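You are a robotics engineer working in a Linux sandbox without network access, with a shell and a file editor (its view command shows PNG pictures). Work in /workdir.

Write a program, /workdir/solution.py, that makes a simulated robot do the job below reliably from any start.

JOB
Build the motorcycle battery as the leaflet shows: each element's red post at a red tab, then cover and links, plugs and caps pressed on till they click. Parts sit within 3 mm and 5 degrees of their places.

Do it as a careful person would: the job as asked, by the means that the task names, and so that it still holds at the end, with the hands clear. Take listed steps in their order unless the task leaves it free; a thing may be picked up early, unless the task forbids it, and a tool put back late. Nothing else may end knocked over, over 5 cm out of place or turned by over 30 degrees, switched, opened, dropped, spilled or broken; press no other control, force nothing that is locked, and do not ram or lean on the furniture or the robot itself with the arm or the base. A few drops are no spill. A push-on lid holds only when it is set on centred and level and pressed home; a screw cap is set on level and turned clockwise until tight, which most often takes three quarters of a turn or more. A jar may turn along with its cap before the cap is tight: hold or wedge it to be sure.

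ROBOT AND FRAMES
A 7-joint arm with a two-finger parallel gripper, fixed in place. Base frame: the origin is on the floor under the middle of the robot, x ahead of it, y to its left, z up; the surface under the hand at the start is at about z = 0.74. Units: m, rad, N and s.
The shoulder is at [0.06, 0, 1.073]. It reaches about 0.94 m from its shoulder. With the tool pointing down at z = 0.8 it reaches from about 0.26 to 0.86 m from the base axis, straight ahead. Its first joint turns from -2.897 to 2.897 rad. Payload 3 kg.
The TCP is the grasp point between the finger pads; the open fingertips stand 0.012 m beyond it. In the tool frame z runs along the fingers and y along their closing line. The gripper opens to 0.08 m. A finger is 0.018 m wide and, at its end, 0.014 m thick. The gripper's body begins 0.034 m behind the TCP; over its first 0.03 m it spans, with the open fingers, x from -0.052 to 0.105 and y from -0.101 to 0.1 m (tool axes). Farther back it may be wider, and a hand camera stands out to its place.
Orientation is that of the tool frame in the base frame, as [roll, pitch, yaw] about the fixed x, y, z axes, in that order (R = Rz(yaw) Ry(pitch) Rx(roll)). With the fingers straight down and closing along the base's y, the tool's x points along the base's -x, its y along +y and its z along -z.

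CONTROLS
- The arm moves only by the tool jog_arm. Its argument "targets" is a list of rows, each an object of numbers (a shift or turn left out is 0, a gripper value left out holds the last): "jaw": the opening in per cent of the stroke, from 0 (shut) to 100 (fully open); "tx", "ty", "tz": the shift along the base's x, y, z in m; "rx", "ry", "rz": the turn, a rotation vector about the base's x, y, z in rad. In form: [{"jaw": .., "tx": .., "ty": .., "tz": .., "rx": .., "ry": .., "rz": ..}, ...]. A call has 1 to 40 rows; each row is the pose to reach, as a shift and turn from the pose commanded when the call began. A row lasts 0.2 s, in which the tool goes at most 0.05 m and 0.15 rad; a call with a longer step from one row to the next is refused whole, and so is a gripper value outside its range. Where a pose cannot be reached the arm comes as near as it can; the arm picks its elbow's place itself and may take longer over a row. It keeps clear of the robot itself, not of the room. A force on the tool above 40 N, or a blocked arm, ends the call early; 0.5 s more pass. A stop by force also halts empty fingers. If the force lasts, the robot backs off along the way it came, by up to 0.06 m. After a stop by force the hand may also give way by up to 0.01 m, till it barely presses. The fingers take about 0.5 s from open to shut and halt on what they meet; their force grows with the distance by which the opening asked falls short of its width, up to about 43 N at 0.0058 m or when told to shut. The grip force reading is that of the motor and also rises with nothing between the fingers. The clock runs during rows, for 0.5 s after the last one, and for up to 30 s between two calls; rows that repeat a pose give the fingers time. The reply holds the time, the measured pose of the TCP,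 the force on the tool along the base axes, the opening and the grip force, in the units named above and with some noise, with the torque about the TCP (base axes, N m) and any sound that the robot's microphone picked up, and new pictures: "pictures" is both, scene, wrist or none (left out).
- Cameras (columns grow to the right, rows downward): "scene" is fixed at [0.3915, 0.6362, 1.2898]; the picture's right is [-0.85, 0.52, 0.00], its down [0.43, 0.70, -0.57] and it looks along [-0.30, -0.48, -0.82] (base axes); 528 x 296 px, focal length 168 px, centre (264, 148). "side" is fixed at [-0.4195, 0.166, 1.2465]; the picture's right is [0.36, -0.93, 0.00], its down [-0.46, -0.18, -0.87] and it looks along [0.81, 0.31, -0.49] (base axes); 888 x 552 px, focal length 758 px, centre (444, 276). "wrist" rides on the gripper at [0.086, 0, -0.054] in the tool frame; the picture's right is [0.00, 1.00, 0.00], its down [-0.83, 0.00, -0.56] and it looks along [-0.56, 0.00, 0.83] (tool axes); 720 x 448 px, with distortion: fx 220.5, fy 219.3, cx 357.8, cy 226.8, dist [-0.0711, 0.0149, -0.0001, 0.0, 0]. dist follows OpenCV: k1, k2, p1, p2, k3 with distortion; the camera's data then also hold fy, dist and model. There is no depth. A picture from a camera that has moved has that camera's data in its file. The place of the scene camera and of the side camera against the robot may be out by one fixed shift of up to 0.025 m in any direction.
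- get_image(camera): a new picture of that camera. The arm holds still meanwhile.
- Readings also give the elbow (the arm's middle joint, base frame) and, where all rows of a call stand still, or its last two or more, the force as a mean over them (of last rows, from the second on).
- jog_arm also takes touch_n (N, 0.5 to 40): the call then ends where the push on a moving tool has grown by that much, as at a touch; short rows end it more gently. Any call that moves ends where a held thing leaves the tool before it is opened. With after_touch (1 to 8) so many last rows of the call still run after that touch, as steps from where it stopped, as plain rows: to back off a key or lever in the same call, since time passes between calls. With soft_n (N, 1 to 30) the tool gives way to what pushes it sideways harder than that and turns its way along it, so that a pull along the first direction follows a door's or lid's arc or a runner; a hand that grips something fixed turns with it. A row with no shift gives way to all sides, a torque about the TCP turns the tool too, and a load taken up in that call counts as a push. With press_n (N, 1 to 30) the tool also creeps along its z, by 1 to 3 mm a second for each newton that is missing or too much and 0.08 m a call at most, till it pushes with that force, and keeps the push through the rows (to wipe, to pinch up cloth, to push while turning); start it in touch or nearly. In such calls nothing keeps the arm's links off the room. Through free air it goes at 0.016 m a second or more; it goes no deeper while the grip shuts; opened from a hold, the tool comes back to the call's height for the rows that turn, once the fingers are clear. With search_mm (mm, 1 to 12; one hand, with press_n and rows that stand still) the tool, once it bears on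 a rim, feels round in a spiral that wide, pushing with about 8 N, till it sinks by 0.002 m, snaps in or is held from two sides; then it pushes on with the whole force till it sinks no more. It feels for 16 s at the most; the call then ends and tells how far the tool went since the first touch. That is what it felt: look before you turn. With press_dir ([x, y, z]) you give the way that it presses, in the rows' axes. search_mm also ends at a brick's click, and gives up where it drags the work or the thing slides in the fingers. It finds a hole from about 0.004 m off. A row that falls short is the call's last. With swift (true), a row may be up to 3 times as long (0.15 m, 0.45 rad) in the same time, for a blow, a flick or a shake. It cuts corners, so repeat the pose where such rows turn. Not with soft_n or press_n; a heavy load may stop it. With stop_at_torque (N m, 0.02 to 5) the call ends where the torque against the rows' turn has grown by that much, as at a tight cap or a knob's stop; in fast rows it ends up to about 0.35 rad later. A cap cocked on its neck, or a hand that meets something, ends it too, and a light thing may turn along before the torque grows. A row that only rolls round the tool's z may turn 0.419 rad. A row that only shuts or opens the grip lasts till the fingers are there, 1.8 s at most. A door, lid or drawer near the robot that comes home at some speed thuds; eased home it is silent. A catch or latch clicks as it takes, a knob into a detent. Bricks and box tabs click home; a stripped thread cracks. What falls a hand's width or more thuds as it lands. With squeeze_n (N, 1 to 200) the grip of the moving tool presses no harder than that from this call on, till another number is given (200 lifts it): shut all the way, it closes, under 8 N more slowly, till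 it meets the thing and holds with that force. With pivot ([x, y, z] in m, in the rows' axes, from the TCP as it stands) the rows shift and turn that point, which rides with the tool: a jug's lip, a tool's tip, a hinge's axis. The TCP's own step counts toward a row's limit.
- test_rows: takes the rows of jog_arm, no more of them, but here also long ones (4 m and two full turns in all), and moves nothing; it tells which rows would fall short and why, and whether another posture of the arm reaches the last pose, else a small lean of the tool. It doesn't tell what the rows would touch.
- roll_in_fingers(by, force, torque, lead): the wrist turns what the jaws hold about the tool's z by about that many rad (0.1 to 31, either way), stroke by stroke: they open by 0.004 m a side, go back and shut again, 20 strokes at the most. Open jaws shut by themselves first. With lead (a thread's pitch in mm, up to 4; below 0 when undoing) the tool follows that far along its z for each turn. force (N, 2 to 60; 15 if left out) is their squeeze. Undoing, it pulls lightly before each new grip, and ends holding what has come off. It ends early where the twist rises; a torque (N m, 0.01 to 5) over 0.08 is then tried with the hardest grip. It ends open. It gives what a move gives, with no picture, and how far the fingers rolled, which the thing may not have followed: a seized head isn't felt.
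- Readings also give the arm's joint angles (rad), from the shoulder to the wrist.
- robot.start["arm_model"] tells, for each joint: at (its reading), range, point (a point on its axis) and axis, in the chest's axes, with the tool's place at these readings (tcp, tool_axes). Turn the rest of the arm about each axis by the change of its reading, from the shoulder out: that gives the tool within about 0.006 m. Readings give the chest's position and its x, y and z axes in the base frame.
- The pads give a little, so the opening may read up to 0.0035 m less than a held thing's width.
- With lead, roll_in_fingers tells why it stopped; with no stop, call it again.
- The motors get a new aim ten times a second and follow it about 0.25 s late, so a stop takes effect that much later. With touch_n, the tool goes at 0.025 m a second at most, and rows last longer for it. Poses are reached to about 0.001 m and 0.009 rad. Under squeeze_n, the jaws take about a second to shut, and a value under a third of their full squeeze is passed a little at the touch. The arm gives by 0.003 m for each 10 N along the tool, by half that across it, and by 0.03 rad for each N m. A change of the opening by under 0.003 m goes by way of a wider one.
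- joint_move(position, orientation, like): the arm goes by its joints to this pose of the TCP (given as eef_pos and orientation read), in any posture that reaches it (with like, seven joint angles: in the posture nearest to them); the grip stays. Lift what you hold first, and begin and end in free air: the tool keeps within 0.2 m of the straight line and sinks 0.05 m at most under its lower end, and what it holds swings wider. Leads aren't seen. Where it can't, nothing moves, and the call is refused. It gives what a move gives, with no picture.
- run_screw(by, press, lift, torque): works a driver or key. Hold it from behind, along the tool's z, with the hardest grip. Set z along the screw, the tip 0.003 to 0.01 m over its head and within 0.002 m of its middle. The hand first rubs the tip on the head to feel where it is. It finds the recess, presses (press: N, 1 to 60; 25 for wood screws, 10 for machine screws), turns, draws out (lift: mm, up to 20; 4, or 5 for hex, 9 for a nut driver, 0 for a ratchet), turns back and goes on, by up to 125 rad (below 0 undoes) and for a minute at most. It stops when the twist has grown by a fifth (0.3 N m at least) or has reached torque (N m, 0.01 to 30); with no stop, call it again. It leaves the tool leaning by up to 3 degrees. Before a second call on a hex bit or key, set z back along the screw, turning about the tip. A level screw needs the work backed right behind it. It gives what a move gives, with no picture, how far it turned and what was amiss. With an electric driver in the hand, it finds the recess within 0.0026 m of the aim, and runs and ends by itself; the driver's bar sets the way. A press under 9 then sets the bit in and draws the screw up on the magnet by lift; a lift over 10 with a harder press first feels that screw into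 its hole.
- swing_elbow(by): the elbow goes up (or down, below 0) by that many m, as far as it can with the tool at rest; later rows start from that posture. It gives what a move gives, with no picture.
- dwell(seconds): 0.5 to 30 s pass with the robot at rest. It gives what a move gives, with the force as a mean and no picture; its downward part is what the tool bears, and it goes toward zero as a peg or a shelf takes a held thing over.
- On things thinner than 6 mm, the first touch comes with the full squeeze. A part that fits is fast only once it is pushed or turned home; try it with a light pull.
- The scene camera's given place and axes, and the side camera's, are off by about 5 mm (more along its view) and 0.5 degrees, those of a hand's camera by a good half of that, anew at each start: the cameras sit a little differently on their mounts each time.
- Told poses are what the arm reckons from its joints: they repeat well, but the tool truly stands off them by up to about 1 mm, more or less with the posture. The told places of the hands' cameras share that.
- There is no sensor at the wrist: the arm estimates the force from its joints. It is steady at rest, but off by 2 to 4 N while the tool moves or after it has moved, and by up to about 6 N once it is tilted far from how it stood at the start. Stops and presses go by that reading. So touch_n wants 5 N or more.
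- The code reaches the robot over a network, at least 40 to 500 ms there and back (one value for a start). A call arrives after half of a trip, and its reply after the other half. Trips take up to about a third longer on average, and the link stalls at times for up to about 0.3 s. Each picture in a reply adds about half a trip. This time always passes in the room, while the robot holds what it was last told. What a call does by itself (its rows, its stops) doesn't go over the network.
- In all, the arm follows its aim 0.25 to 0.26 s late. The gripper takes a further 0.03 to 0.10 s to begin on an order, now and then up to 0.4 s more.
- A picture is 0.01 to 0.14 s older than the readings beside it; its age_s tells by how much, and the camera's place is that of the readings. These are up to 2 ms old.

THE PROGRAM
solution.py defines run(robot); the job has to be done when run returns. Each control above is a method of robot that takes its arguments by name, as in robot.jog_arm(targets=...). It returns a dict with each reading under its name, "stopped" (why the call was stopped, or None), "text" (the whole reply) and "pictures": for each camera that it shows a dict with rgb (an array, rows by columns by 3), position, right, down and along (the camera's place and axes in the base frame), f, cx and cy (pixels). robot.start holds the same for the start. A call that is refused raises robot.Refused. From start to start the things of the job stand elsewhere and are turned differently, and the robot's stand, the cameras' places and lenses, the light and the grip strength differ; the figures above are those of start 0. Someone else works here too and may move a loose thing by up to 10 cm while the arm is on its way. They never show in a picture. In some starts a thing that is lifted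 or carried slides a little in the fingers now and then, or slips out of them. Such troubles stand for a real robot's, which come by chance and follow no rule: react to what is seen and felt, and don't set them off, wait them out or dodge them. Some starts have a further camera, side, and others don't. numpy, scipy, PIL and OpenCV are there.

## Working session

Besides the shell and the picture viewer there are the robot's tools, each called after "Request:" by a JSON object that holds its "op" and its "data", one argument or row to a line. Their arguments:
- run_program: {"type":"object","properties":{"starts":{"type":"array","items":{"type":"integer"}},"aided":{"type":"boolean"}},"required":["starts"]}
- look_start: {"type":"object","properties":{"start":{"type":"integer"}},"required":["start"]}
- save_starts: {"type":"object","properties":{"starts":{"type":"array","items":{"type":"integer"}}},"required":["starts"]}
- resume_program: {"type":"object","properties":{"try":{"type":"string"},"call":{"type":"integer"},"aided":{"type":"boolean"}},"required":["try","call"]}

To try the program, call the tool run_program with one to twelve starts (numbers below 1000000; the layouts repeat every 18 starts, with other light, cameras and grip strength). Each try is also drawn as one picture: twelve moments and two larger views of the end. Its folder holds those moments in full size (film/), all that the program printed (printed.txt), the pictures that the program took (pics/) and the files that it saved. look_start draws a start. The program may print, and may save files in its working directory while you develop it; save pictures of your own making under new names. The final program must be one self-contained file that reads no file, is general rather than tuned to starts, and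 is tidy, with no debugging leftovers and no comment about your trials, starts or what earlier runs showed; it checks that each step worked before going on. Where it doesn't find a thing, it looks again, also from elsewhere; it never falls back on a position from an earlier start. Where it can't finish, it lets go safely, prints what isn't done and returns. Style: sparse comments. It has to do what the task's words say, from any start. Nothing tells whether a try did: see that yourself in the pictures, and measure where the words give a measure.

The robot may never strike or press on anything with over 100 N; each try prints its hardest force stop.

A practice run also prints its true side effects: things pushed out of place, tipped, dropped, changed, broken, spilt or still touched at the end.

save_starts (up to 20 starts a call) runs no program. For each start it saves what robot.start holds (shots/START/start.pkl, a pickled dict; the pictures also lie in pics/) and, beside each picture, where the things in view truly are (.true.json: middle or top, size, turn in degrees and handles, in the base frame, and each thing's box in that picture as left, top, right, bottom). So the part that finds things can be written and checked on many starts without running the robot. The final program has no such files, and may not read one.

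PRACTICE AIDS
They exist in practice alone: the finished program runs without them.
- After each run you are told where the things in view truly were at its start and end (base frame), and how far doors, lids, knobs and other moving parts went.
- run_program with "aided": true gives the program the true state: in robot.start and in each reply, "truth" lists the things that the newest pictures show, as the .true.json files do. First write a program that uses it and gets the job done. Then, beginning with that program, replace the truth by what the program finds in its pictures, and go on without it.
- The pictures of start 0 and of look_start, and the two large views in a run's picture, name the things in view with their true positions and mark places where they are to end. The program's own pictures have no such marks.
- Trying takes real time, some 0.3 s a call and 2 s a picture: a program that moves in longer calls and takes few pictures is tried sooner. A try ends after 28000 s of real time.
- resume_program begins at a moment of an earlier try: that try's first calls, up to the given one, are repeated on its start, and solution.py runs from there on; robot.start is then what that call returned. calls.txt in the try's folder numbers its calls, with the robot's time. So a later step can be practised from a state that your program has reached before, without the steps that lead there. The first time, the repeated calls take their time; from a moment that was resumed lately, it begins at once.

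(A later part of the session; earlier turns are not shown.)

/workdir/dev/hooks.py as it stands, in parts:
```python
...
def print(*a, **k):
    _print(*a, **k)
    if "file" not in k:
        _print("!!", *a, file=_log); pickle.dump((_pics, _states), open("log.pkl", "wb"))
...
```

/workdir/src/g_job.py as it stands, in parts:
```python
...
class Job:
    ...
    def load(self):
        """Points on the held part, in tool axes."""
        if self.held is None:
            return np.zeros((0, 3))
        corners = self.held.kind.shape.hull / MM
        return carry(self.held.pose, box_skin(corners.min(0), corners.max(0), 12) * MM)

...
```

Request:
{"op": "run_program", "data": {
  "starts": [76,77,78,79,80,81,82,83,84,85,86,87],
  "aided": false
}}

```text
start 76: the program ran to its end; ended at 853 s after 436 calls; force stops 0; side effects: none; picture: runs/032_start76/film.png
truly, at the start (base frame, m): cell element middle [0.375, 0.46, 0.801], turned -45.0 degrees; cell element middle [0.424, 0.41, 0.801], turned -45.0 degrees; cell element middle [0.474, 0.361, 0.801], turned -45.0 degrees; cell element middle [0.467, 0.552, 0.801], turned -45.0 degrees; cell element middle [0.516, 0.502, 0.801], turned -45.0 degrees; cell element middle [0.566, 0.453, 0.801], turned -45.0 degrees; motorcycle battery cover middle [0.919, 0.135, 0.753], turned -45.0 degrees; cell link middle [0.749, 0.111, 0.751], turned -12.0 degrees; cell link middle [0.802, 0.09, 0.751], turned 45.0 degrees; cell link middle [0.826, 0.033, 0.751], turned 45.0 degrees; cell link middle [0.868, -0.054, 0.751], turned 32.0 degrees; cell link middle [0.916, -0.086, 0.751], turned -66.0 degrees; push-in vent plug middle [0.6, 0.193, 0.753], turned 17.0 degrees; push-in vent plug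 middle [0.558, 0.113, 0.753], turned 172.0 degrees; push-in vent plug middle [0.645, 0.104, 0.758], turned -45.0 degrees; push-in vent plug middle [0.677, 0.073, 0.758], turned -45.0 degrees
truly, at the end (base frame, m): cell element middle [0.703, 0.238, 0.808], turned -45.0 degrees; cell element middle [0.657, 0.284, 0.808], turned -45.0 degrees; cell element middle [0.68, 0.262, 0.808], turned 135.0 degrees; cell element middle [0.609, 0.331, 0.808], turned -45.0 degrees; cell element middle [0.634, 0.307, 0.808], turned 135.0 degrees; cell element middle [0.727, 0.214, 0.808], turned 135.0 degrees; motorcycle battery cover middle [0.668, 0.272, 0.852], turned -45.0 degrees; cell link middle [0.627, 0.277, 0.865], turned -45.0 degrees; cell link middle [0.64, 0.337, 0.865], turned 135.0 degrees; cell link middle [0.686, 0.291, 0.865], turned 136.0 degrees; cell link middle [0.734, 0.244, 0.865], turned 135.0 degrees; cell link middle [0.673, 0.23, 0.865], turned -45.0 degrees; push-in vent plug middle [0.704, 0.237, 0.87], turned -38.0 degrees; push-in vent plug middle [0.727, 0.214, 0.87], turned 178.0 degrees; push-in vent plug middle [0.68, 0.26, 0.87], turned 25.0 degrees; push-in vent plug middle [0.657, 0.283, 0.87], turned -146.0 degrees
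link 4-5: the fingers didn't close on the link as they should
the battery is built

start 77: the program ran to its end; ended at 687 s after 373 calls; force stops 0; side effects: none; picture: runs/032_start77/film.png
truly, at the start (base frame, m): cell element middle [-0.01, 0.44, 0.801], turned 0.0 degrees; cell element middle [0.06, 0.44, 0.801], turned 0.0 degrees; cell element middle [0.13, 0.44, 0.801], turned 0.0 degrees; cell element middle [-0.01, 0.57, 0.801], turned 0.0 degrees; cell element middle [0.06, 0.57, 0.801], turned 0.0 degrees; cell element middle [0.13, 0.57, 0.801], turned 0.0 degrees; motorcycle battery cover middle [0.601, 0.594, 0.753], turned 3.0 degrees; cell link middle [0.488, 0.478, 0.751], turned 75.0 degrees; cell link middle [0.554, 0.456, 0.751], turned 94.0 degrees; cell link middle [0.607, 0.451, 0.751], turned -43.0 degrees; cell link middle [0.665, 0.47, 0.751], turned 112.0 degrees; cell link middle [0.759, 0.485, 0.751], turned 92.0 degrees; push-in vent plug middle [0.342, 0.38, 0.758], turned 0.0 degrees; push-in vent plug middle [0.405, 0.347, 0.753], turned -65.0 degrees; push-in vent plug middle [0.442, 0.425, 0.753], turned -45.0 degrees; push-in vent plug middle [0.502, 0.424, 0.753], turned -153.0 degrees
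truly, at the end (base frame, m): cell element middle [0.247, 0.515, 0.808], turned 0.0 degrees; cell element middle [0.379, 0.516, 0.808], turned 0.0 degrees; cell element middle [0.346, 0.515, 0.808], turned -180.0 degrees; cell element middle [0.313, 0.516, 0.808], turned 0.0 degrees; cell element middle [0.281, 0.515, 0.808], turned 180.0 degrees; cell element middle [0.413, 0.515, 0.808], turned 180.0 degrees; motorcycle battery cover middle [0.331, 0.516, 0.852], turned 0.0 degrees; cell link middle [0.297, 0.489, 0.865], turned 1.0 degrees; cell link middle [0.33, 0.542, 0.865], turned -180.0 degrees; cell link middle [0.265, 0.542, 0.865], turned 0.0 degrees; cell link middle [0.396, 0.542, 0.865], turned -180.0 degrees; cell link middle [0.363, 0.49, 0.865], turned -180.0 degrees; push-in vent plug middle [0.248, 0.515, 0.87], turned -20.0 degrees; push-in vent plug middle [0.347, 0.516, 0.87], turned 5.0 degrees; push-in vent plug middle [0.38, 0.516, 0.87], turned 45.0 degrees; push-in vent plug middle [0.314, 0.516, 0.87], turned 137.0 degrees
the battery is built

start 78: the program ran to its end; ended at 896 s after 413 calls; force stops 0; side effects: none; picture: runs/032_start78/film.png
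truly, at the start (base frame, m): cell element middle [-0.01, 0.49, 0.801], turned 0.0 degrees; cell element middle [0.06, 0.49, 0.801], turned 0.0 degrees; cell element middle [0.13, 0.49, 0.801], turned 0.0 degrees; cell element middle [-0.01, 0.62, 0.801], turned 0.0 degrees; cell element middle [0.06, 0.62, 0.801], turned 0.0 degrees; cell element middle [0.13, 0.62, 0.801], turned 0.0 degrees; motorcycle battery cover middle [0.612, 0.665, 0.753], turned -8.0 degrees; cell link middle [0.496, 0.536, 0.751], turned 95.0 degrees; cell link middle [0.552, 0.489, 0.751], turned -23.0 degrees; cell link middle [0.633, 0.54, 0.751], turned -36.0 degrees; cell link middle [0.7, 0.438, 0.751], turned 104.0 degrees; cell link middle [0.735, 0.524, 0.751], turned 54.0 degrees; push-in vent plug middle [0.291, 0.379, 0.753], turned -160.0 degrees; push-in vent plug middle [0.386, 0.398, 0.753], turned -26.0 degrees; push-in vent plug middle [0.377, 0.341, 0.753], turned -167.0 degrees; push-in vent plug middle [0.432, 0.368, 0.753], turned -135.0 degrees
truly, at the end (base frame, m): cell element middle [0.246, 0.566, 0.808], turned 0.0 degrees; cell element middle [0.28, 0.566, 0.808], turned 180.0 degrees; cell element middle [0.346, 0.567, 0.808], turned -180.0 degrees; cell element middle [0.312, 0.565, 0.808], turned 0.0 degrees; cell element middle [0.379, 0.565, 0.808], turned 0.0 degrees; cell element middle [0.411, 0.565, 0.808], turned -180.0 degrees; motorcycle battery cover middle [0.33, 0.566, 0.852], turned 0.0 degrees; cell link middle [0.296, 0.54, 0.865], turned 0.0 degrees; cell link middle [0.264, 0.592, 0.865], turned 0.0 degrees; cell link middle [0.396, 0.592, 0.865], turned 1.0 degrees; cell link middle [0.33, 0.592, 0.865], turned -180.0 degrees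; cell link middle [0.363, 0.539, 0.865], turned 180.0 degrees; push-in vent plug middle [0.247, 0.565, 0.87], turned 169.0 degrees; push-in vent plug middle [0.346, 0.566, 0.87], turned 33.0 degrees; push-in vent plug middle [0.28, 0.566, 0.87], turned -137.0 degrees; push-in vent plug middle [0.379, 0.566, 0.87], turned -85.0 degrees
the battery is built

start 79: the program ran to its end; ended at 804 s after 384 calls; force stops 0; side effects: none; picture: runs/032_start79/film.png
truly, at the start (base frame, m): cell element middle [0.304, 0.389, 0.801], turned -45.0 degrees; cell element middle [0.353, 0.339, 0.801], turned -45.0 degrees; cell element middle [0.403, 0.29, 0.801], turned -45.0 degrees; cell element middle [0.396, 0.481, 0.801], turned -45.0 degrees; cell element middle [0.445, 0.431, 0.801], turned -45.0 degrees; cell element middle [0.495, 0.382, 0.801], turned -45.0 degrees; motorcycle battery cover middle [0.905, 0.067, 0.753], turned -31.0 degrees; cell link middle [0.685, 0.039, 0.751], turned 119.0 degrees; cell link middle [0.69, -0.03, 0.751], turned 125.0 degrees; cell link middle [0.717, -0.097, 0.751], turned 3.0 degrees; cell link middle [0.801, -0.014, 0.751], turned 14.0 degrees; cell link middle [0.811, -0.129, 0.751], turned -31.0 degrees; push-in vent plug middle [0.506, 0.064, 0.753], turned 105.0 degrees; push-in vent plug middle [0.541, -0.014, 0.753], turned 131.0 degrees; push-in vent plug middle [0.575, 0.034, 0.758], turned -45.0 degrees; push-in vent plug middle [0.606, 0.002, 0.758], turned -45.0 degrees
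truly, at the end (base frame, m): cell element middle [0.539, 0.26, 0.808], turned -45.0 degrees; cell element middle [0.585, 0.214, 0.808], turned -45.0 degrees; cell element middle [0.608, 0.19, 0.808], turned 135.0 degrees; cell element middle [0.632, 0.167, 0.808], turned -45.0 degrees; cell element middle [0.563, 0.236, 0.808], turned 136.0 degrees; cell element middle [0.657, 0.144, 0.808], turned 135.0 degrees; motorcycle battery cover middle [0.597, 0.201, 0.852], turned -45.0 degrees; cell link middle [0.616, 0.22, 0.865], turned 135.0 degrees; cell link middle [0.602, 0.16, 0.865], turned -45.0 degrees; cell link middle [0.569, 0.266, 0.865], turned 135.0 degrees; cell link middle [0.663, 0.173, 0.865], turned 135.0 degrees; cell link middle [0.556, 0.206, 0.865], turned 135.0 degrees; push-in vent plug middle [0.633, 0.167, 0.87], turned 59.0 degrees; push-in vent plug middle [0.562, 0.236, 0.87], turned -174.0 degrees; push-in vent plug middle [0.609, 0.19, 0.87], turned 25.0 degrees; push-in vent plug middle [0.586, 0.213, 0.87], turned -145.0 degrees
link 2-3: stopped in row 6: the held thing left the tool; the commanded pose is now the measured one
the battery is built

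start 80: the program ran to its end; ended at 941 s after 424 calls; force stops 0; side effects: none; picture: runs/032_start80/film.png
truly, at the start (base frame, m): cell element middle [0.304, 0.389, 0.801], turned -45.0 degrees; cell element middle [0.353, 0.339, 0.801], turned -45.0 degrees; cell element middle [0.403, 0.29, 0.801], turned -45.0 degrees; cell element middle [0.396, 0.481, 0.801], turned -45.0 degrees; cell element middle [0.445, 0.431, 0.801], turned -45.0 degrees; cell element middle [0.495, 0.382, 0.801], turned -45.0 degrees; motorcycle battery cover middle [0.909, 0.125, 0.753], turned -78.0 degrees; cell link middle [0.702, 0.082, 0.751], turned -83.0 degrees; cell link middle [0.776, 0.061, 0.751], turned -27.0 degrees; cell link middle [0.741, -0.009, 0.751], turned 32.0 degrees; cell link middle [0.771, -0.156, 0.751], turned -112.0 degrees; cell link middle [0.872, -0.057, 0.751], turned 148.0 degrees; push-in vent plug middle [0.542, 0.13, 0.753], turned 32.0 degrees; push-in vent plug middle [0.474, 0.051, 0.753], turned -60.0 degrees; push-in vent plug middle [0.677, 0.034, 0.753], turned -141.0 degrees; push-in vent plug middle [0.525, -0.001, 0.753], turned 24.0 degrees
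truly, at the end (base frame, m): cell element middle [0.586, 0.213, 0.808], turned -45.0 degrees; cell element middle [0.564, 0.236, 0.808], turned 135.0 degrees; cell element middle [0.609, 0.191, 0.808], turned 135.0 degrees; cell element middle [0.539, 0.26, 0.808], turned -45.0 degrees; cell element middle [0.658, 0.144, 0.808], turned 135.0 degrees; cell element middle [0.633, 0.167, 0.808], turned -44.0 degrees; motorcycle battery cover middle [0.599, 0.202, 0.852], turned -45.0 degrees; cell link middle [0.604, 0.16, 0.865], turned -45.0 degrees; cell link middle [0.664, 0.174, 0.865], turned -45.0 degrees; cell link middle [0.617, 0.22, 0.865], turned 135.0 degrees; cell link middle [0.571, 0.266, 0.865], turned -45.0 degrees; cell link middle [0.557, 0.206, 0.865], turned 135.0 degrees; push-in vent plug middle [0.634, 0.167, 0.87], turned 147.0 degrees; push-in vent plug middle [0.564, 0.236, 0.87], turned -36.0 degrees; push-in vent plug middle [0.611, 0.19, 0.87], turned -126.0 degrees; push-in vent plug middle [0.541, 0.26, 0.87], turned 9.0 degrees
link 3-4: the fingers didn't close on the link as they should
the battery is built

start 81: the program ran to its end; ended at 870 s after 469 calls; force stops 0; side effects: none; picture: runs/032_start81/film.png
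truly, at the start (base frame, m): cell element middle [-0.01, 0.44, 0.801], turned 0.0 degrees; cell element middle [0.06, 0.44, 0.801], turned 0.0 degrees; cell element middle [0.13, 0.44, 0.801], turned 0.0 degrees; cell element middle [-0.01, 0.57, 0.801], turned 0.0 degrees; cell element middle [0.06, 0.57, 0.801], turned 0.0 degrees; cell element middle [0.13, 0.57, 0.801], turned 0.0 degrees; motorcycle battery cover middle [0.644, 0.635, 0.753], turned 3.0 degrees; cell link middle [0.501, 0.485, 0.751], turned 133.0 degrees; cell link middle [0.567, 0.466, 0.751], turned 102.0 degrees; cell link middle [0.493, 0.589, 0.751], turned 74.0 degrees; cell link middle [0.661, 0.5, 0.751], turned 35.0 degrees; cell link middle [0.683, 0.452, 0.751], turned 7.0 degrees; push-in vent plug middle [0.342, 0.407, 0.753], turned -164.0 degrees; push-in vent plug middle [0.305, 0.316, 0.753], turned -16.0 degrees; push-in vent plug middle [0.378, 0.317, 0.753], turned 112.0 degrees; push-in vent plug middle [0.478, 0.38, 0.758], turned 0.0 degrees
truly, at the end (base frame, m): cell element middle [0.248, 0.515, 0.808], turned 0.0 degrees; cell element middle [0.414, 0.514, 0.808], turned 180.0 degrees; cell element middle [0.346, 0.515, 0.808], turned 180.0 degrees; cell element middle [0.314, 0.516, 0.808], turned 0.0 degrees; cell element middle [0.379, 0.516, 0.808], turned 0.0 degrees; cell element middle [0.282, 0.515, 0.808], turned 180.0 degrees; motorcycle battery cover middle [0.331, 0.514, 0.852], turned 0.0 degrees; cell link middle [0.363, 0.489, 0.865], turned -179.0 degrees; cell link middle [0.265, 0.541, 0.865], turned -180.0 degrees; cell link middle [0.298, 0.489, 0.865], turned 180.0 degrees; cell link middle [0.397, 0.541, 0.865], turned 180.0 degrees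; cell link middle [0.331, 0.541, 0.865], turned 0.0 degrees; push-in vent plug middle [0.38, 0.514, 0.87], turned 145.0 degrees; push-in vent plug middle [0.248, 0.515, 0.87], turned -36.0 degrees; push-in vent plug middle [0.281, 0.514, 0.87], turned 162.0 degrees; push-in vent plug middle [0.413, 0.514, 0.87], turned 10.0 degrees
element 1: stopped in row 6: the held thing left the tool; the commanded pose is now the measured one
element 3: stopped in row 6: the held thing left the tool; the commanded pose is now the measured one
element 5: stopped in row 6: the held thing left the tool; the commanded pose is now the measured one
element 2: stopped in row 6: the held thing left the tool; the commanded pose is now the measured one
link 2-3: stopped in row 7: the held thing left the tool; the commanded pose is now the measured one
the battery is built

start 82: the program ran to its end; ended at 896 s after 453 calls; force stops 0; side effects: none; picture: runs/032_start82/film.png
truly, at the start (base frame, m): cell element middle [-0.01, 0.49, 0.801], turned 0.0 degrees; cell element middle [0.06, 0.49, 0.801], turned 0.0 degrees; cell element middle [0.13, 0.49, 0.801], turned 0.0 degrees; cell element middle [-0.01, 0.62, 0.801], turned 0.0 degrees; cell element middle [0.06, 0.62, 0.801], turned 0.0 degrees; cell element middle [0.13, 0.62, 0.801], turned 0.0 degrees; motorcycle battery cover middle [0.605, 0.645, 0.753], turned 0.0 degrees; cell link middle [0.52, 0.529, 0.751], turned 36.0 degrees; cell link middle [0.587, 0.517, 0.751], turned 28.0 degrees; cell link middle [0.613, 0.565, 0.751], turned -170.0 degrees; cell link middle [0.612, 0.391, 0.751], turned 15.0 degrees; cell link middle [0.751, 0.498, 0.751], turned 123.0 degrees; push-in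 vent plug middle [0.308, 0.476, 0.753], turned -28.0 degrees; push-in vent plug middle [0.289, 0.429, 0.753], turned -157.0 degrees; push-in vent plug middle [0.43, 0.365, 0.753], turned -161.0 degrees; push-in vent plug middle [0.521, 0.461, 0.753], turned -59.0 degrees
truly, at the end (base frame, m): cell element middle [0.248, 0.566, 0.808], turned 1.0 degrees; cell element middle [0.379, 0.565, 0.808], turned 0.0 degrees; cell element middle [0.412, 0.566, 0.808], turned 180.0 degrees; cell element middle [0.313, 0.565, 0.808], turned 1.0 degrees; cell element middle [0.281, 0.566, 0.808], turned 180.0 degrees; cell element middle [0.348, 0.565, 0.808], turned -180.0 degrees; motorcycle battery cover middle [0.331, 0.566, 0.852], turned 0.0 degrees; cell link middle [0.397, 0.592, 0.865], turned -180.0 degrees; cell link middle [0.265, 0.593, 0.865], turned -1.0 degrees; cell link middle [0.364, 0.54, 0.865], turned 0.0 degrees; cell link middle [0.331, 0.592, 0.865], turned -180.0 degrees; cell link middle [0.298, 0.54, 0.865], turned 0.0 degrees; push-in vent plug middle [0.381, 0.566, 0.87], turned 91.0 degrees; push-in vent plug middle [0.414, 0.566, 0.87], turned -126.0 degrees; push-in vent plug middle [0.249, 0.566, 0.87], turned -171.0 degrees; push-in vent plug middle [0.282, 0.566, 0.87], turned -19.0 degrees
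link 3-4: stopped in row 1: the held thing left the tool; the commanded pose is now the measured one
link 2-3: stopped in row 8: the held thing left the tool; the commanded pose is now the measured one
link 4-5: stopped in row 5: the held thing left the tool; the commanded pose is now the measured one
the battery is built

start 83: the program ran to its end; ended at 922 s after 393 calls; force stops 0; side effects: none; picture: runs/032_start83/film.png
truly, at the start (base frame, m): cell element middle [0.04, 0.49, 0.801], turned 0.0 degrees; cell element middle [0.11, 0.49, 0.801], turned 0.0 degrees; cell element middle [0.18, 0.49, 0.801], turned 0.0 degrees; cell element middle [0.04, 0.62, 0.801], turned 0.0 degrees; cell element middle [0.11, 0.62, 0.801], turned 0.0 degrees; cell element middle [0.18, 0.62, 0.801], turned 0.0 degrees; motorcycle battery cover middle [0.655, 0.657, 0.753], turned 6.0 degrees; cell link middle [0.548, 0.547, 0.751], turned 99.0 degrees; cell link middle [0.603, 0.547, 0.751], turned 84.0 degrees; cell link middle [0.626, 0.473, 0.751], turned 107.0 degrees; cell link middle [0.718, 0.415, 0.751], turned -112.0 degrees; cell link middle [0.794, 0.419, 0.751], turned 55.0 degrees; push-in vent plug middle [0.335, 0.437, 0.753], turned 173.0 degrees; push-in vent plug middle [0.416, 0.458, 0.753], turned -170.0 degrees; push-in vent plug middle [0.458, 0.367, 0.753], turned 102.0 degrees; push-in vent plug middle [0.536, 0.382, 0.753], turned 34.0 degrees
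truly, at the end (base frame, m): cell element middle [0.364, 0.565, 0.808], turned 0.0 degrees; cell element middle [0.43, 0.565, 0.808], turned 0.0 degrees; cell element middle [0.462, 0.565, 0.808], turned -180.0 degrees; cell element middle [0.298, 0.565, 0.808], turned 0.0 degrees; cell element middle [0.331, 0.566, 0.808], turned -180.0 degrees; cell element middle [0.396, 0.566, 0.808], turned -180.0 degrees; motorcycle battery cover middle [0.381, 0.566, 0.852], turned 0.0 degrees; cell link middle [0.414, 0.54, 0.865], turned 0.0 degrees; cell link middle [0.381, 0.592, 0.865], turned -180.0 degrees; cell link middle [0.315, 0.592, 0.865], turned 180.0 degrees; cell link middle [0.447, 0.592, 0.865], turned 0.0 degrees; cell link middle [0.348, 0.539, 0.865], turned 180.0 degrees; push-in vent plug middle [0.398, 0.566, 0.87], turned -118.0 degrees; push-in vent plug middle [0.431, 0.566, 0.87], turned -60.0 degrees; push-in vent plug middle [0.299, 0.566, 0.87], turned 92.0 degrees; push-in vent plug middle [0.464, 0.566, 0.87], turned 64.0 degrees
the battery is built

start 84: the program ran to its end; ended at 718 s after 375 calls; force stops 0; side effects: none; picture: runs/032_start84/film.png
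truly, at the start (base frame, m): cell element middle [-0.01, 0.54, 0.801], turned 0.0 degrees; cell element middle [0.06, 0.54, 0.801], turned 0.0 degrees; cell element middle [0.13, 0.54, 0.801], turned 0.0 degrees; cell element middle [-0.01, 0.67, 0.801], turned 0.0 degrees; cell element middle [0.06, 0.67, 0.801], turned 0.0 degrees; cell element middle [0.13, 0.67, 0.801], turned 0.0 degrees; motorcycle battery cover middle [0.583, 0.695, 0.753], turned 1.0 degrees; cell link middle [0.483, 0.548, 0.751], turned 71.0 degrees; cell link middle [0.555, 0.55, 0.751], turned 77.0 degrees; cell link middle [0.636, 0.5, 0.751], turned 96.0 degrees; cell link middle [0.636, 0.562, 0.751], turned 161.0 degrees; cell link middle [0.701, 0.483, 0.751], turned 38.0 degrees; push-in vent plug middle [0.287, 0.504, 0.753], turned 24.0 degrees; push-in vent plug middle [0.338, 0.431, 0.753], turned -78.0 degrees; push-in vent plug middle [0.421, 0.506, 0.753], turned -168.0 degrees; push-in vent plug middle [0.438, 0.451, 0.753], turned -60.0 degrees
truly, at the end (base frame, m): cell element middle [0.248, 0.615, 0.808], turned 1.0 degrees; cell element middle [0.379, 0.616, 0.808], turned 0.0 degrees; cell element middle [0.346, 0.615, 0.808], turned -180.0 degrees; cell element middle [0.314, 0.616, 0.808], turned 0.0 degrees; cell element middle [0.281, 0.615, 0.808], turned -180.0 degrees; cell element middle [0.413, 0.616, 0.808], turned 179.0 degrees; motorcycle battery cover middle [0.331, 0.615, 0.852], turned 1.0 degrees; cell link middle [0.364, 0.59, 0.865], turned 1.0 degrees; cell link middle [0.265, 0.641, 0.865], turned -179.0 degrees; cell link middle [0.331, 0.642, 0.865], turned -179.0 degrees; cell link middle [0.298, 0.589, 0.865], turned -179.0 degrees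; cell link middle [0.397, 0.642, 0.865], turned -179.0 degrees; push-in vent plug middle [0.347, 0.615, 0.87], turned 85.0 degrees; push-in vent plug middle [0.248, 0.615, 0.87], turned -98.0 degrees; push-in vent plug middle [0.38, 0.616, 0.87], turned -98.0 degrees; push-in vent plug middle [0.314, 0.615, 0.87], turned -120.0 degrees
the battery is built

start 85: the program ran to its end; ended at 844 s after 402 calls; force stops 0; side effects: none; picture: runs/032_start85/film.png
truly, at the start (base frame, m): cell element middle [0.304, 0.389, 0.801], turned -45.0 degrees; cell element middle [0.353, 0.339, 0.801], turned -45.0 degrees; cell element middle [0.403, 0.29, 0.801], turned -45.0 degrees; cell element middle [0.396, 0.481, 0.801], turned -45.0 degrees; cell element middle [0.445, 0.431, 0.801], turned -45.0 degrees; cell element middle [0.495, 0.382, 0.801], turned -45.0 degrees; motorcycle battery cover middle [0.885, 0.05, 0.753], turned -59.0 degrees; cell link middle [0.681, 0.04, 0.751], turned -39.0 degrees; cell link middle [0.746, 0.008, 0.751], turned 48.0 degrees; cell link middle [0.754, 0.153, 0.751], turned 83.0 degrees; cell link middle [0.797, -0.062, 0.751], turned 150.0 degrees; cell link middle [0.722, -0.177, 0.751], turned -22.0 degrees; push-in vent plug middle [0.422, 0.081, 0.753], turned 178.0 degrees; push-in vent plug middle [0.508, 0.021, 0.753], turned 31.0 degrees; push-in vent plug middle [0.481, 0.055, 0.753], turned -43.0 degrees; push-in vent plug middle [0.571, -0.017, 0.749], turned -47.0 degrees
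truly, at the end (base frame, m): cell element middle [0.54, 0.26, 0.808], turned -45.0 degrees; cell element middle [0.563, 0.237, 0.808], turned 135.0 degrees; cell element middle [0.656, 0.143, 0.808], turned 135.0 degrees; cell element middle [0.586, 0.214, 0.808], turned -45.0 degrees; cell element middle [0.632, 0.167, 0.808], turned -45.0 degrees; cell element middle [0.611, 0.19, 0.808], turned 135.0 degrees; motorcycle battery cover middle [0.598, 0.202, 0.852], turned -45.0 degrees; cell link middle [0.57, 0.266, 0.865], turned -45.0 degrees; cell link middle [0.617, 0.221, 0.865], turned 135.0 degrees; cell link middle [0.603, 0.16, 0.865], turned 135.0 degrees; cell link middle [0.663, 0.174, 0.865], turned 134.0 degrees; cell link middle [0.557, 0.207, 0.865], turned 135.0 degrees; push-in vent plug middle [0.563, 0.237, 0.87], turned -137.0 degrees; push-in vent plug middle [0.587, 0.214, 0.87], turned -64.0 degrees; push-in vent plug middle [0.61, 0.19, 0.87], turned 33.0 degrees; push-in vent plug middle [0.633, 0.167, 0.87], turned 88.0 degrees
cover: the fingers didn't close on the cover as they should
the battery is built

start 86: the program ran to its end; ended at 1000 s after 514 calls; force stops 0; side effects: none; picture: runs/032_start86/film.png
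truly, at the start (base frame, m): cell element middle [-0.01, 0.44, 0.801], turned 0.0 degrees; cell element middle [0.06, 0.44, 0.801], turned 0.0 degrees; cell element middle [0.13, 0.44, 0.801], turned 0.0 degrees; cell element middle [-0.01, 0.57, 0.801], turned 0.0 degrees; cell element middle [0.06, 0.57, 0.801], turned 0.0 degrees; cell element middle [0.13, 0.57, 0.801], turned 0.0 degrees; motorcycle battery cover middle [0.631, 0.62, 0.753], turned -15.0 degrees; cell link middle [0.502, 0.489, 0.751], turned 91.0 degrees; cell link middle [0.554, 0.48, 0.751], turned 101.0 degrees; cell link middle [0.596, 0.411, 0.751], turned 133.0 degrees; cell link middle [0.679, 0.455, 0.751], turned 63.0 degrees; cell link middle [0.76, 0.401, 0.751], turned 88.0 degrees; push-in vent plug middle [0.265, 0.397, 0.753], turned -5.0 degrees; push-in vent plug middle [0.393, 0.329, 0.749], turned 164.0 degrees; push-in vent plug middle [0.453, 0.324, 0.753], turned 95.0 degrees; push-in vent plug middle [0.489, 0.435, 0.753], turned 59.0 degrees
truly, at the end (base frame, m): cell element middle [0.247, 0.515, 0.808], turned 0.0 degrees; cell element middle [0.379, 0.516, 0.808], turned 0.0 degrees; cell element middle [0.346, 0.515, 0.808], turned -180.0 degrees; cell element middle [0.314, 0.515, 0.808], turned 0.0 degrees; cell element middle [0.281, 0.515, 0.808], turned -179.0 degrees; cell element middle [0.412, 0.515, 0.808], turned 180.0 degrees; motorcycle battery cover middle [0.33, 0.514, 0.852], turned 0.0 degrees; cell link middle [0.298, 0.488, 0.865], turned 0.0 degrees; cell link middle [0.264, 0.541, 0.865], turned -180.0 degrees; cell link middle [0.363, 0.489, 0.865], turned -180.0 degrees; cell link middle [0.329, 0.541, 0.865], turned -180.0 degrees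; cell link middle [0.396, 0.541, 0.865], turned 180.0 degrees; push-in vent plug middle [0.248, 0.514, 0.87], turned -25.0 degrees; push-in vent plug middle [0.38, 0.515, 0.87], turned 172.0 degrees; push-in vent plug middle [0.413, 0.515, 0.87], turned 75.0 degrees; push-in vent plug middle [0.314, 0.514, 0.87], turned -20.0 degrees
link 1-2: stopped in row 6: the held thing left the tool; the commanded pose is now the measured one
link 1-2: stopped in row 7: the held thing left the tool; the commanded pose is now the measured one
link 3-4: stopped in row 7: the held thing left the tool; the commanded pose is now the measured one
plug 5: stopped in row 8: the held thing left the tool; the commanded pose is now the measured one
the battery is built

start 87: the program ran to its end; ended at 759 s after 407 calls; force stops 0; side effects: none; picture: runs/032_start87/film.png
truly, at the start (base frame, m): cell element middle [0.339, 0.424, 0.801], turned -45.0 degrees; cell element middle [0.389, 0.375, 0.801], turned -45.0 degrees; cell element middle [0.438, 0.325, 0.801], turned -45.0 degrees; cell element middle [0.431, 0.516, 0.801], turned -45.0 degrees; cell element middle [0.481, 0.467, 0.801], turned -45.0 degrees; cell element middle [0.53, 0.417, 0.801], turned -45.0 degrees; motorcycle battery cover middle [0.879, 0.096, 0.753], turned -43.0 degrees; cell link middle [0.719, 0.073, 0.751], turned 30.0 degrees; cell link middle [0.766, 0.029, 0.751], turned -137.0 degrees; cell link middle [0.836, -0.015, 0.751], turned -107.0 degrees; cell link middle [0.787, -0.091, 0.751], turned -2.0 degrees; cell link middle [0.819, -0.178, 0.751], turned -14.0 degrees; push-in vent plug middle [0.418, 0.173, 0.753], turned -149.0 degrees; push-in vent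 plug middle [0.513, 0.085, 0.753], turned 44.0 degrees; push-in vent plug middle [0.61, 0.069, 0.758], turned -45.0 degrees; push-in vent plug middle [0.656, -0.058, 0.753], turned 4.0 degrees
truly, at the end (base frame, m): cell element middle [0.574, 0.296, 0.808], turned -45.0 degrees; cell element middle [0.599, 0.272, 0.808], turned 135.0 degrees; cell element middle [0.644, 0.227, 0.808], turned 135.0 degrees; cell element middle [0.621, 0.25, 0.808], turned -45.0 degrees; cell element middle [0.668, 0.203, 0.808], turned -45.0 degrees; cell element middle [0.691, 0.179, 0.808], turned 135.0 degrees; motorcycle battery cover middle [0.633, 0.237, 0.852], turned -45.0 degrees; cell link middle [0.638, 0.196, 0.865], turned -45.0 degrees; cell link middle [0.605, 0.302, 0.865], turned -45.0 degrees; cell link middle [0.592, 0.243, 0.865], turned -45.0 degrees; cell link middle [0.651, 0.255, 0.865], turned 135.0 degrees; cell link middle [0.698, 0.209, 0.865], turned 137.0 degrees; push-in vent plug middle [0.622, 0.249, 0.87], turned 118.0 degrees; push-in vent plug middle [0.645, 0.226, 0.87], turned 120.0 degrees; push-in vent plug middle [0.598, 0.272, 0.87], turned -25.0 degrees; push-in vent plug middle [0.692, 0.179, 0.87], turned 51.0 degrees
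link 4-5: stopped in row 4: the held thing left the tool; the commanded pose is now the measured one
link 4-5: stopped in row 7: the held thing left the tool; the commanded pose is now the measured one
the battery is built
```

View /workdir/runs/032_start81/film.png

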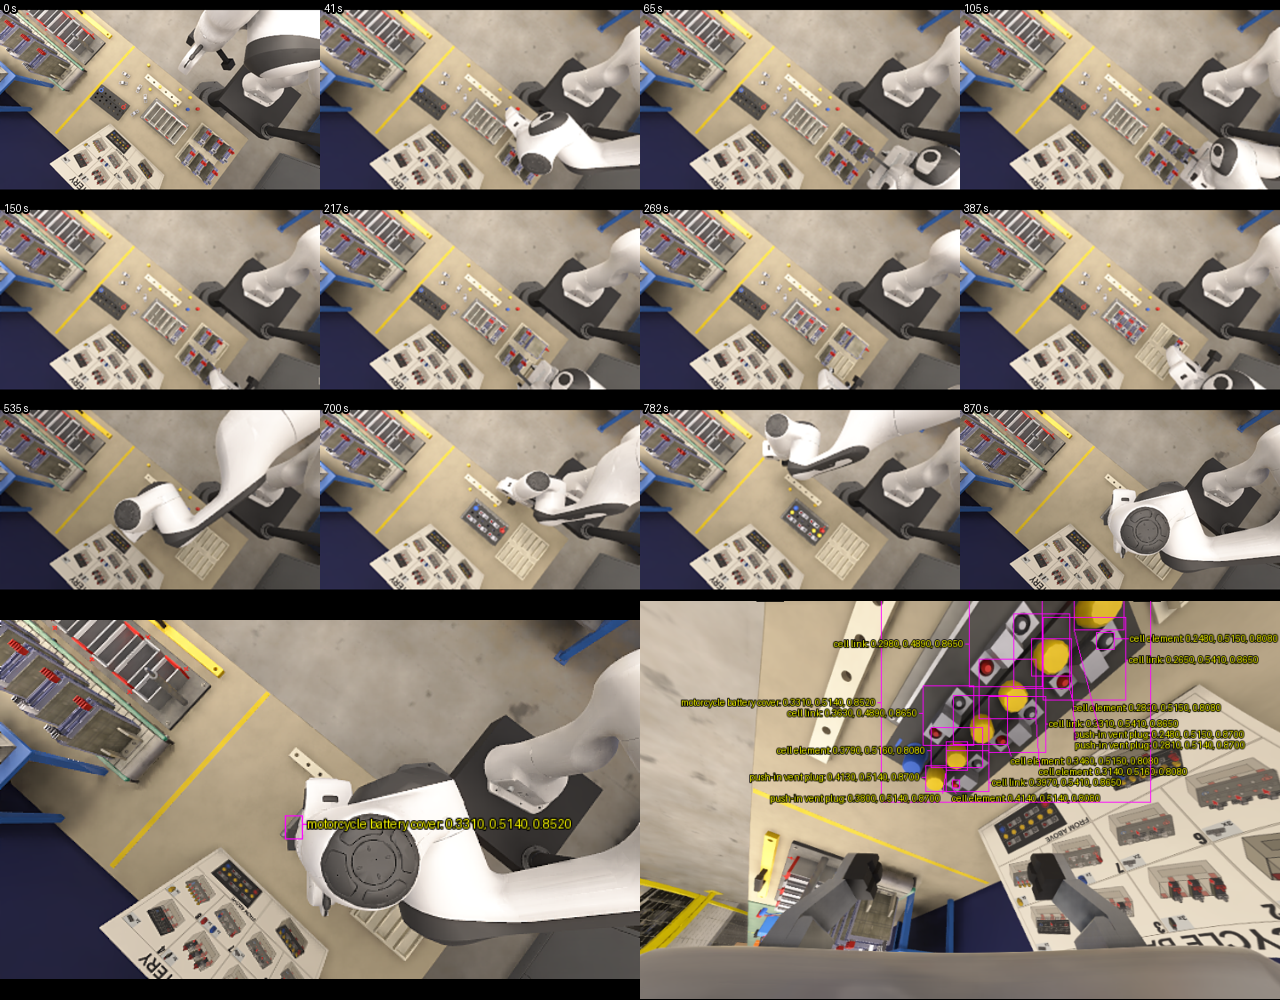

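```bash
cd /workdir; md5sum solution.py; ls runs/032_start81 runs/032_start81/film; ls runs/032_start81/pics | tail -4; python3 -c "
from PIL import Image; import glob
for f in sorted(glob.glob('runs/032_start81/film/*'))[-4:]: print(f, Image.open(f).size)"; tail -8 runs/032_start81/calls.txt | cut -c1-200
```

```text
f528e30c0d9caac28129095016e63075  solution.py
runs/032_start81:
calls.txt
film
film.png
pics
printed.txt
solution.py

runs/032_start81/film:
00_0s.png
01_41s.png
02_65s.png
03_105s.png
04_150s.png
05_217s.png
06_269s.png
07_387s.png
08_535s.png
09_700s.png
10_782s.png
11_870s.png
513_wrist.json
513_wrist.png
520_wrist.json
520_wrist.png
runs/032_start81/film/08_535s.png (640, 400)
runs/032_start81/film/09_700s.png (640, 400)
runs/032_start81/film/10_782s.png (640, 400)
runs/032_start81/film/11_870s.png (640, 400)
462 856.6 s jog_arm
463 859.8 s jog_arm
464 861.7 s jog_arm
465 864.3 s jog_arm
466 865.5 s jog_arm
467 866.8 s jog_arm
468 868.2 s jog_arm
469 869.5 s jog_arm
```

```bash
cd /workdir && cat runs/032_start81/pics/520_wrist.json | head -c 700; echo; cat > /tmp/m.py <<'E'
import json,glob,cv2,numpy as np
C={76:(.668,.272,-45),77:(.331,.516,0),78:(.33,.566,0),79:(.597,.201,-45),80:(.599,.202,-45),81:(.331,.514,0),82:(.331,.566,0),83:(.381,.566,0),84:(.331,.615,0),85:(.598,.202,-45),86:(.33,.514,0),87:(.633,.237,-45)}
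tiles=[]
for s,(x,y,a) in C.items():
    a=np.radians(a); ex=np.array([np.cos(a),np.sin(a),0]); ey=np.array([-np.sin(a),np.cos(a),0])
    u,v=np.meshgrid(np.linspace(-.125,.125,420),np.linspace(.065,-.065,218))
    P=np.array([x,y,.872])+u[...,None]*ex+v[...,None]*ey
    out=np.zeros((218,420,3),np.uint8); done=np.zeros((218,420),bool); used=[]
    fs=sorted(glob.glob(f'runs/032_start{s}/pics/*_wrist.json'),key=lambda f:int(f.split('/')[-1].split('_')[0]))
    for f in fs[::-1][:9]:
        j=json.load(open(f)); j=j.get('camera',j); im=cv2.imread(f[:-4]+'png')
        R=np.array([j['right'],j['down'],j['along']]); q=(P-np.array(j['position']))@R.T
        xy=q[...,:2]/np.maximum(q[...,2:],1e-3); r2=(xy**2).sum(-1); k=j['dist']; xy=xy*(1+k[0]*r2+k[1]*r2*r2)[...,None]
        px=(xy*[j['f'],j.get('fy',j['f'])]+[j['cx'],j['cy']]-.5).astype(np.float32)
        ok=(q[...,2]>.02)&(px[...,0]>0)&(px[...,0]<719)&(px[...,1]>0)&(px[...,1]<285)&~done
        if ok.mean()>.01:
            out[ok]=cv2.remap(im,px[...,0],px[...,1],cv2.INTER_CUBIC)[ok]; done|=ok; used.append(f.split('/')[-1].split('_')[0])
    cv2.putText(out,f'{s}',(4,16),0,.55,(255,0,255),2); tiles.append(out)
cv2.imwrite('pics/ends_032.png',np.vstack([np.hstack(tiles[i:i+3]) for i in range(0,12,3)]))
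E
python3 /tmp/m.py
```

```text
{"position": [0.3098, 0.4552, 1.0075], "right": [-0.6327, 0.7745, 0.0029], "down": [0.5604, 0.4551, 0.692], "along": [0.5346, 0.4394, -0.7219], "f": 220.5, "cx": 357.8, "cy": 226.8, "fy": 219.3, "dist": [-0.0711, 0.0149, -0.0001, 0.0, 0], "model": "radial", "age_s": 0.021}
```

View /workdir/pics/ends_032.png

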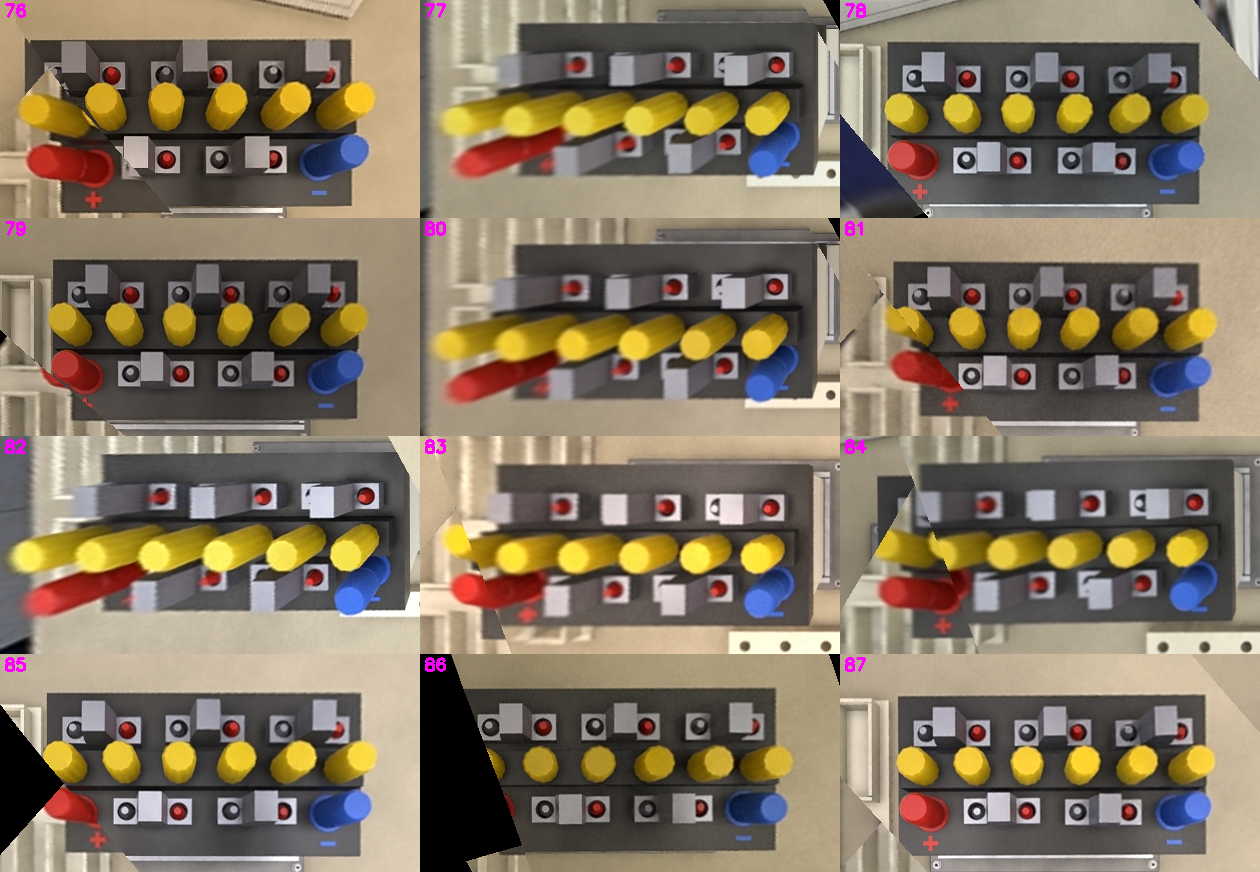

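```bash
cd /workdir && python3 - <<'E'
import glob,cv2,numpy as np,json
fs=sorted(glob.glob('runs/032_start86/pics/*_wrist.json'),key=lambda f:int(f.split('/')[-1].split('_')[0]))
P=np.array([.247,.5,.872]); out=[]
for f in fs[::-1]:
    j=json.load(open(f)); q=np.array([j['right'],j['down'],j['along']])@(P-j['position'])
    px=q[:2]/q[2]*220+[358,227]
    if q[2]>0 and 60<px[0]<660 and 40<px[1]<270: out.append(f)
print(fs[-1],out[:3])
fl=sorted(glob.glob('runs/032_start86/film/*'))
print(fl[-3:])
film=cv2.imread('runs/032_start86/film.png')
cv2.imwrite('pics/end86.png',np.vstack([np.hstack([cv2.resize(cv2.imread(f[:-4]+'png'),(640,398)) for f in out[:2]]),film[600:]]))
E
python3 -c "
import ast,sys; ast.parse(open('/workdir/solution.py').read())"; cmp solution.py runs/032_start86/solution.py && echo same; grep -n "#" solution.py | grep -v "# -----" | cut -c1-170
```

```text
runs/032_start86/pics/568_wrist.json ['runs/032_start86/pics/504_wrist.json', 'runs/032_start86/pics/457_wrist.json', 'runs/032_start86/pics/451_wrist.json']
['runs/032_start86/film/09_750s.png', 'runs/032_start86/film/10_877s.png', 'runs/032_start86/film/11_1000s.png']
same
586:    # A contour that has more of the same colour right behind it doesn't show.
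709:    perched: bool = False  # a small part that doesn't lie flat on the table
849:        # The many straight edges of a fallen part can hold the fit a little off its true pose.
879:        self.unmapped = 30 * MM  # the height that things not yet seen may reach
880:        self.upset = False  # whether parts may have fallen
947:                    # One picture tells little of how far off a fallen part is.
1073:        # Seen along its length, a lying part looks much the same from either end.
1272:            # At the end of a joint, the arm may get further with each call, as it shifts its elbow.
1528:        # By the table's edge the hand can lean further, but a part may roll off.
1659:        # The element hangs badly in the fingers while a leaning tool turns about.
1702:    # The end plugs go first: with a neighbour in, there is no room for the fingers beside the caps.
1874:        # The way in is as upright as the pads allow.
1993:        # A touch that comes early is tried once more, as it may have been noise.
2011:        # What has clicked needs less proof, and a cap hardly shows against its ring.
```

View /workdir/pics/end86.png

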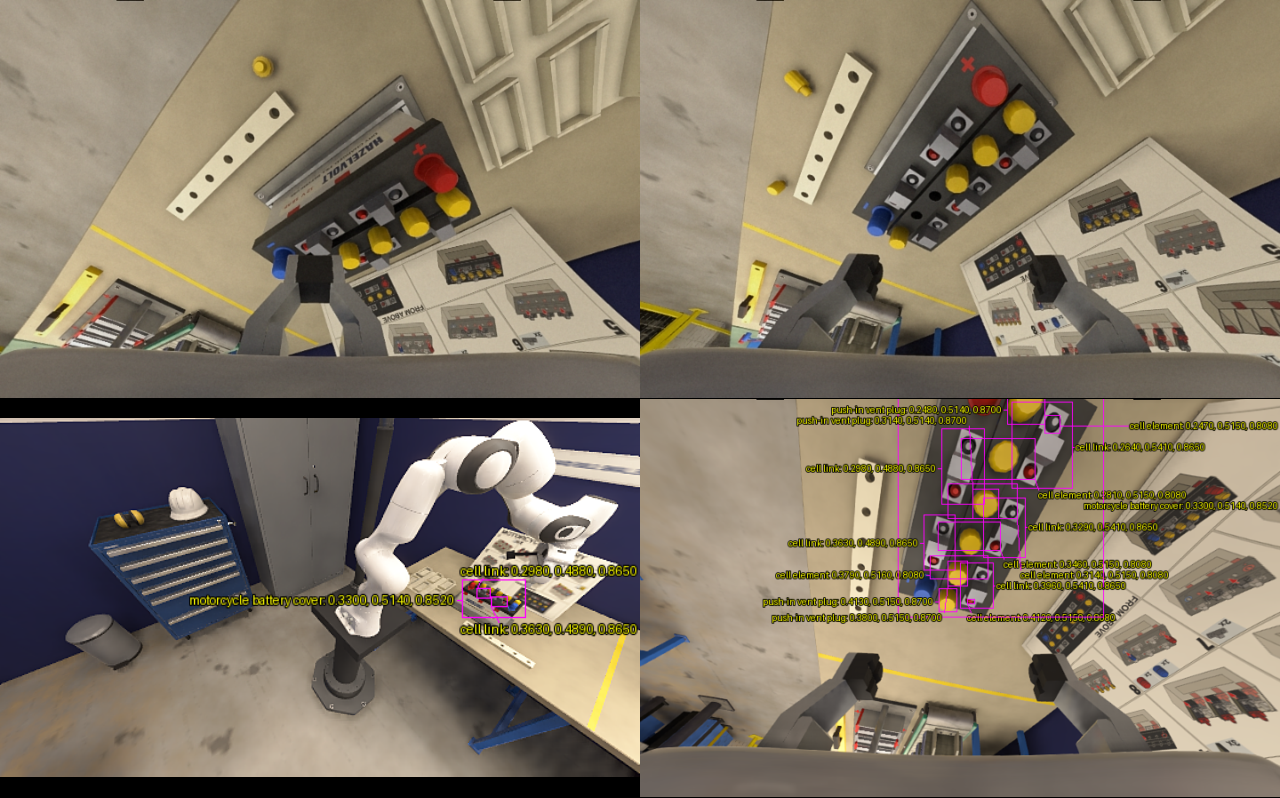

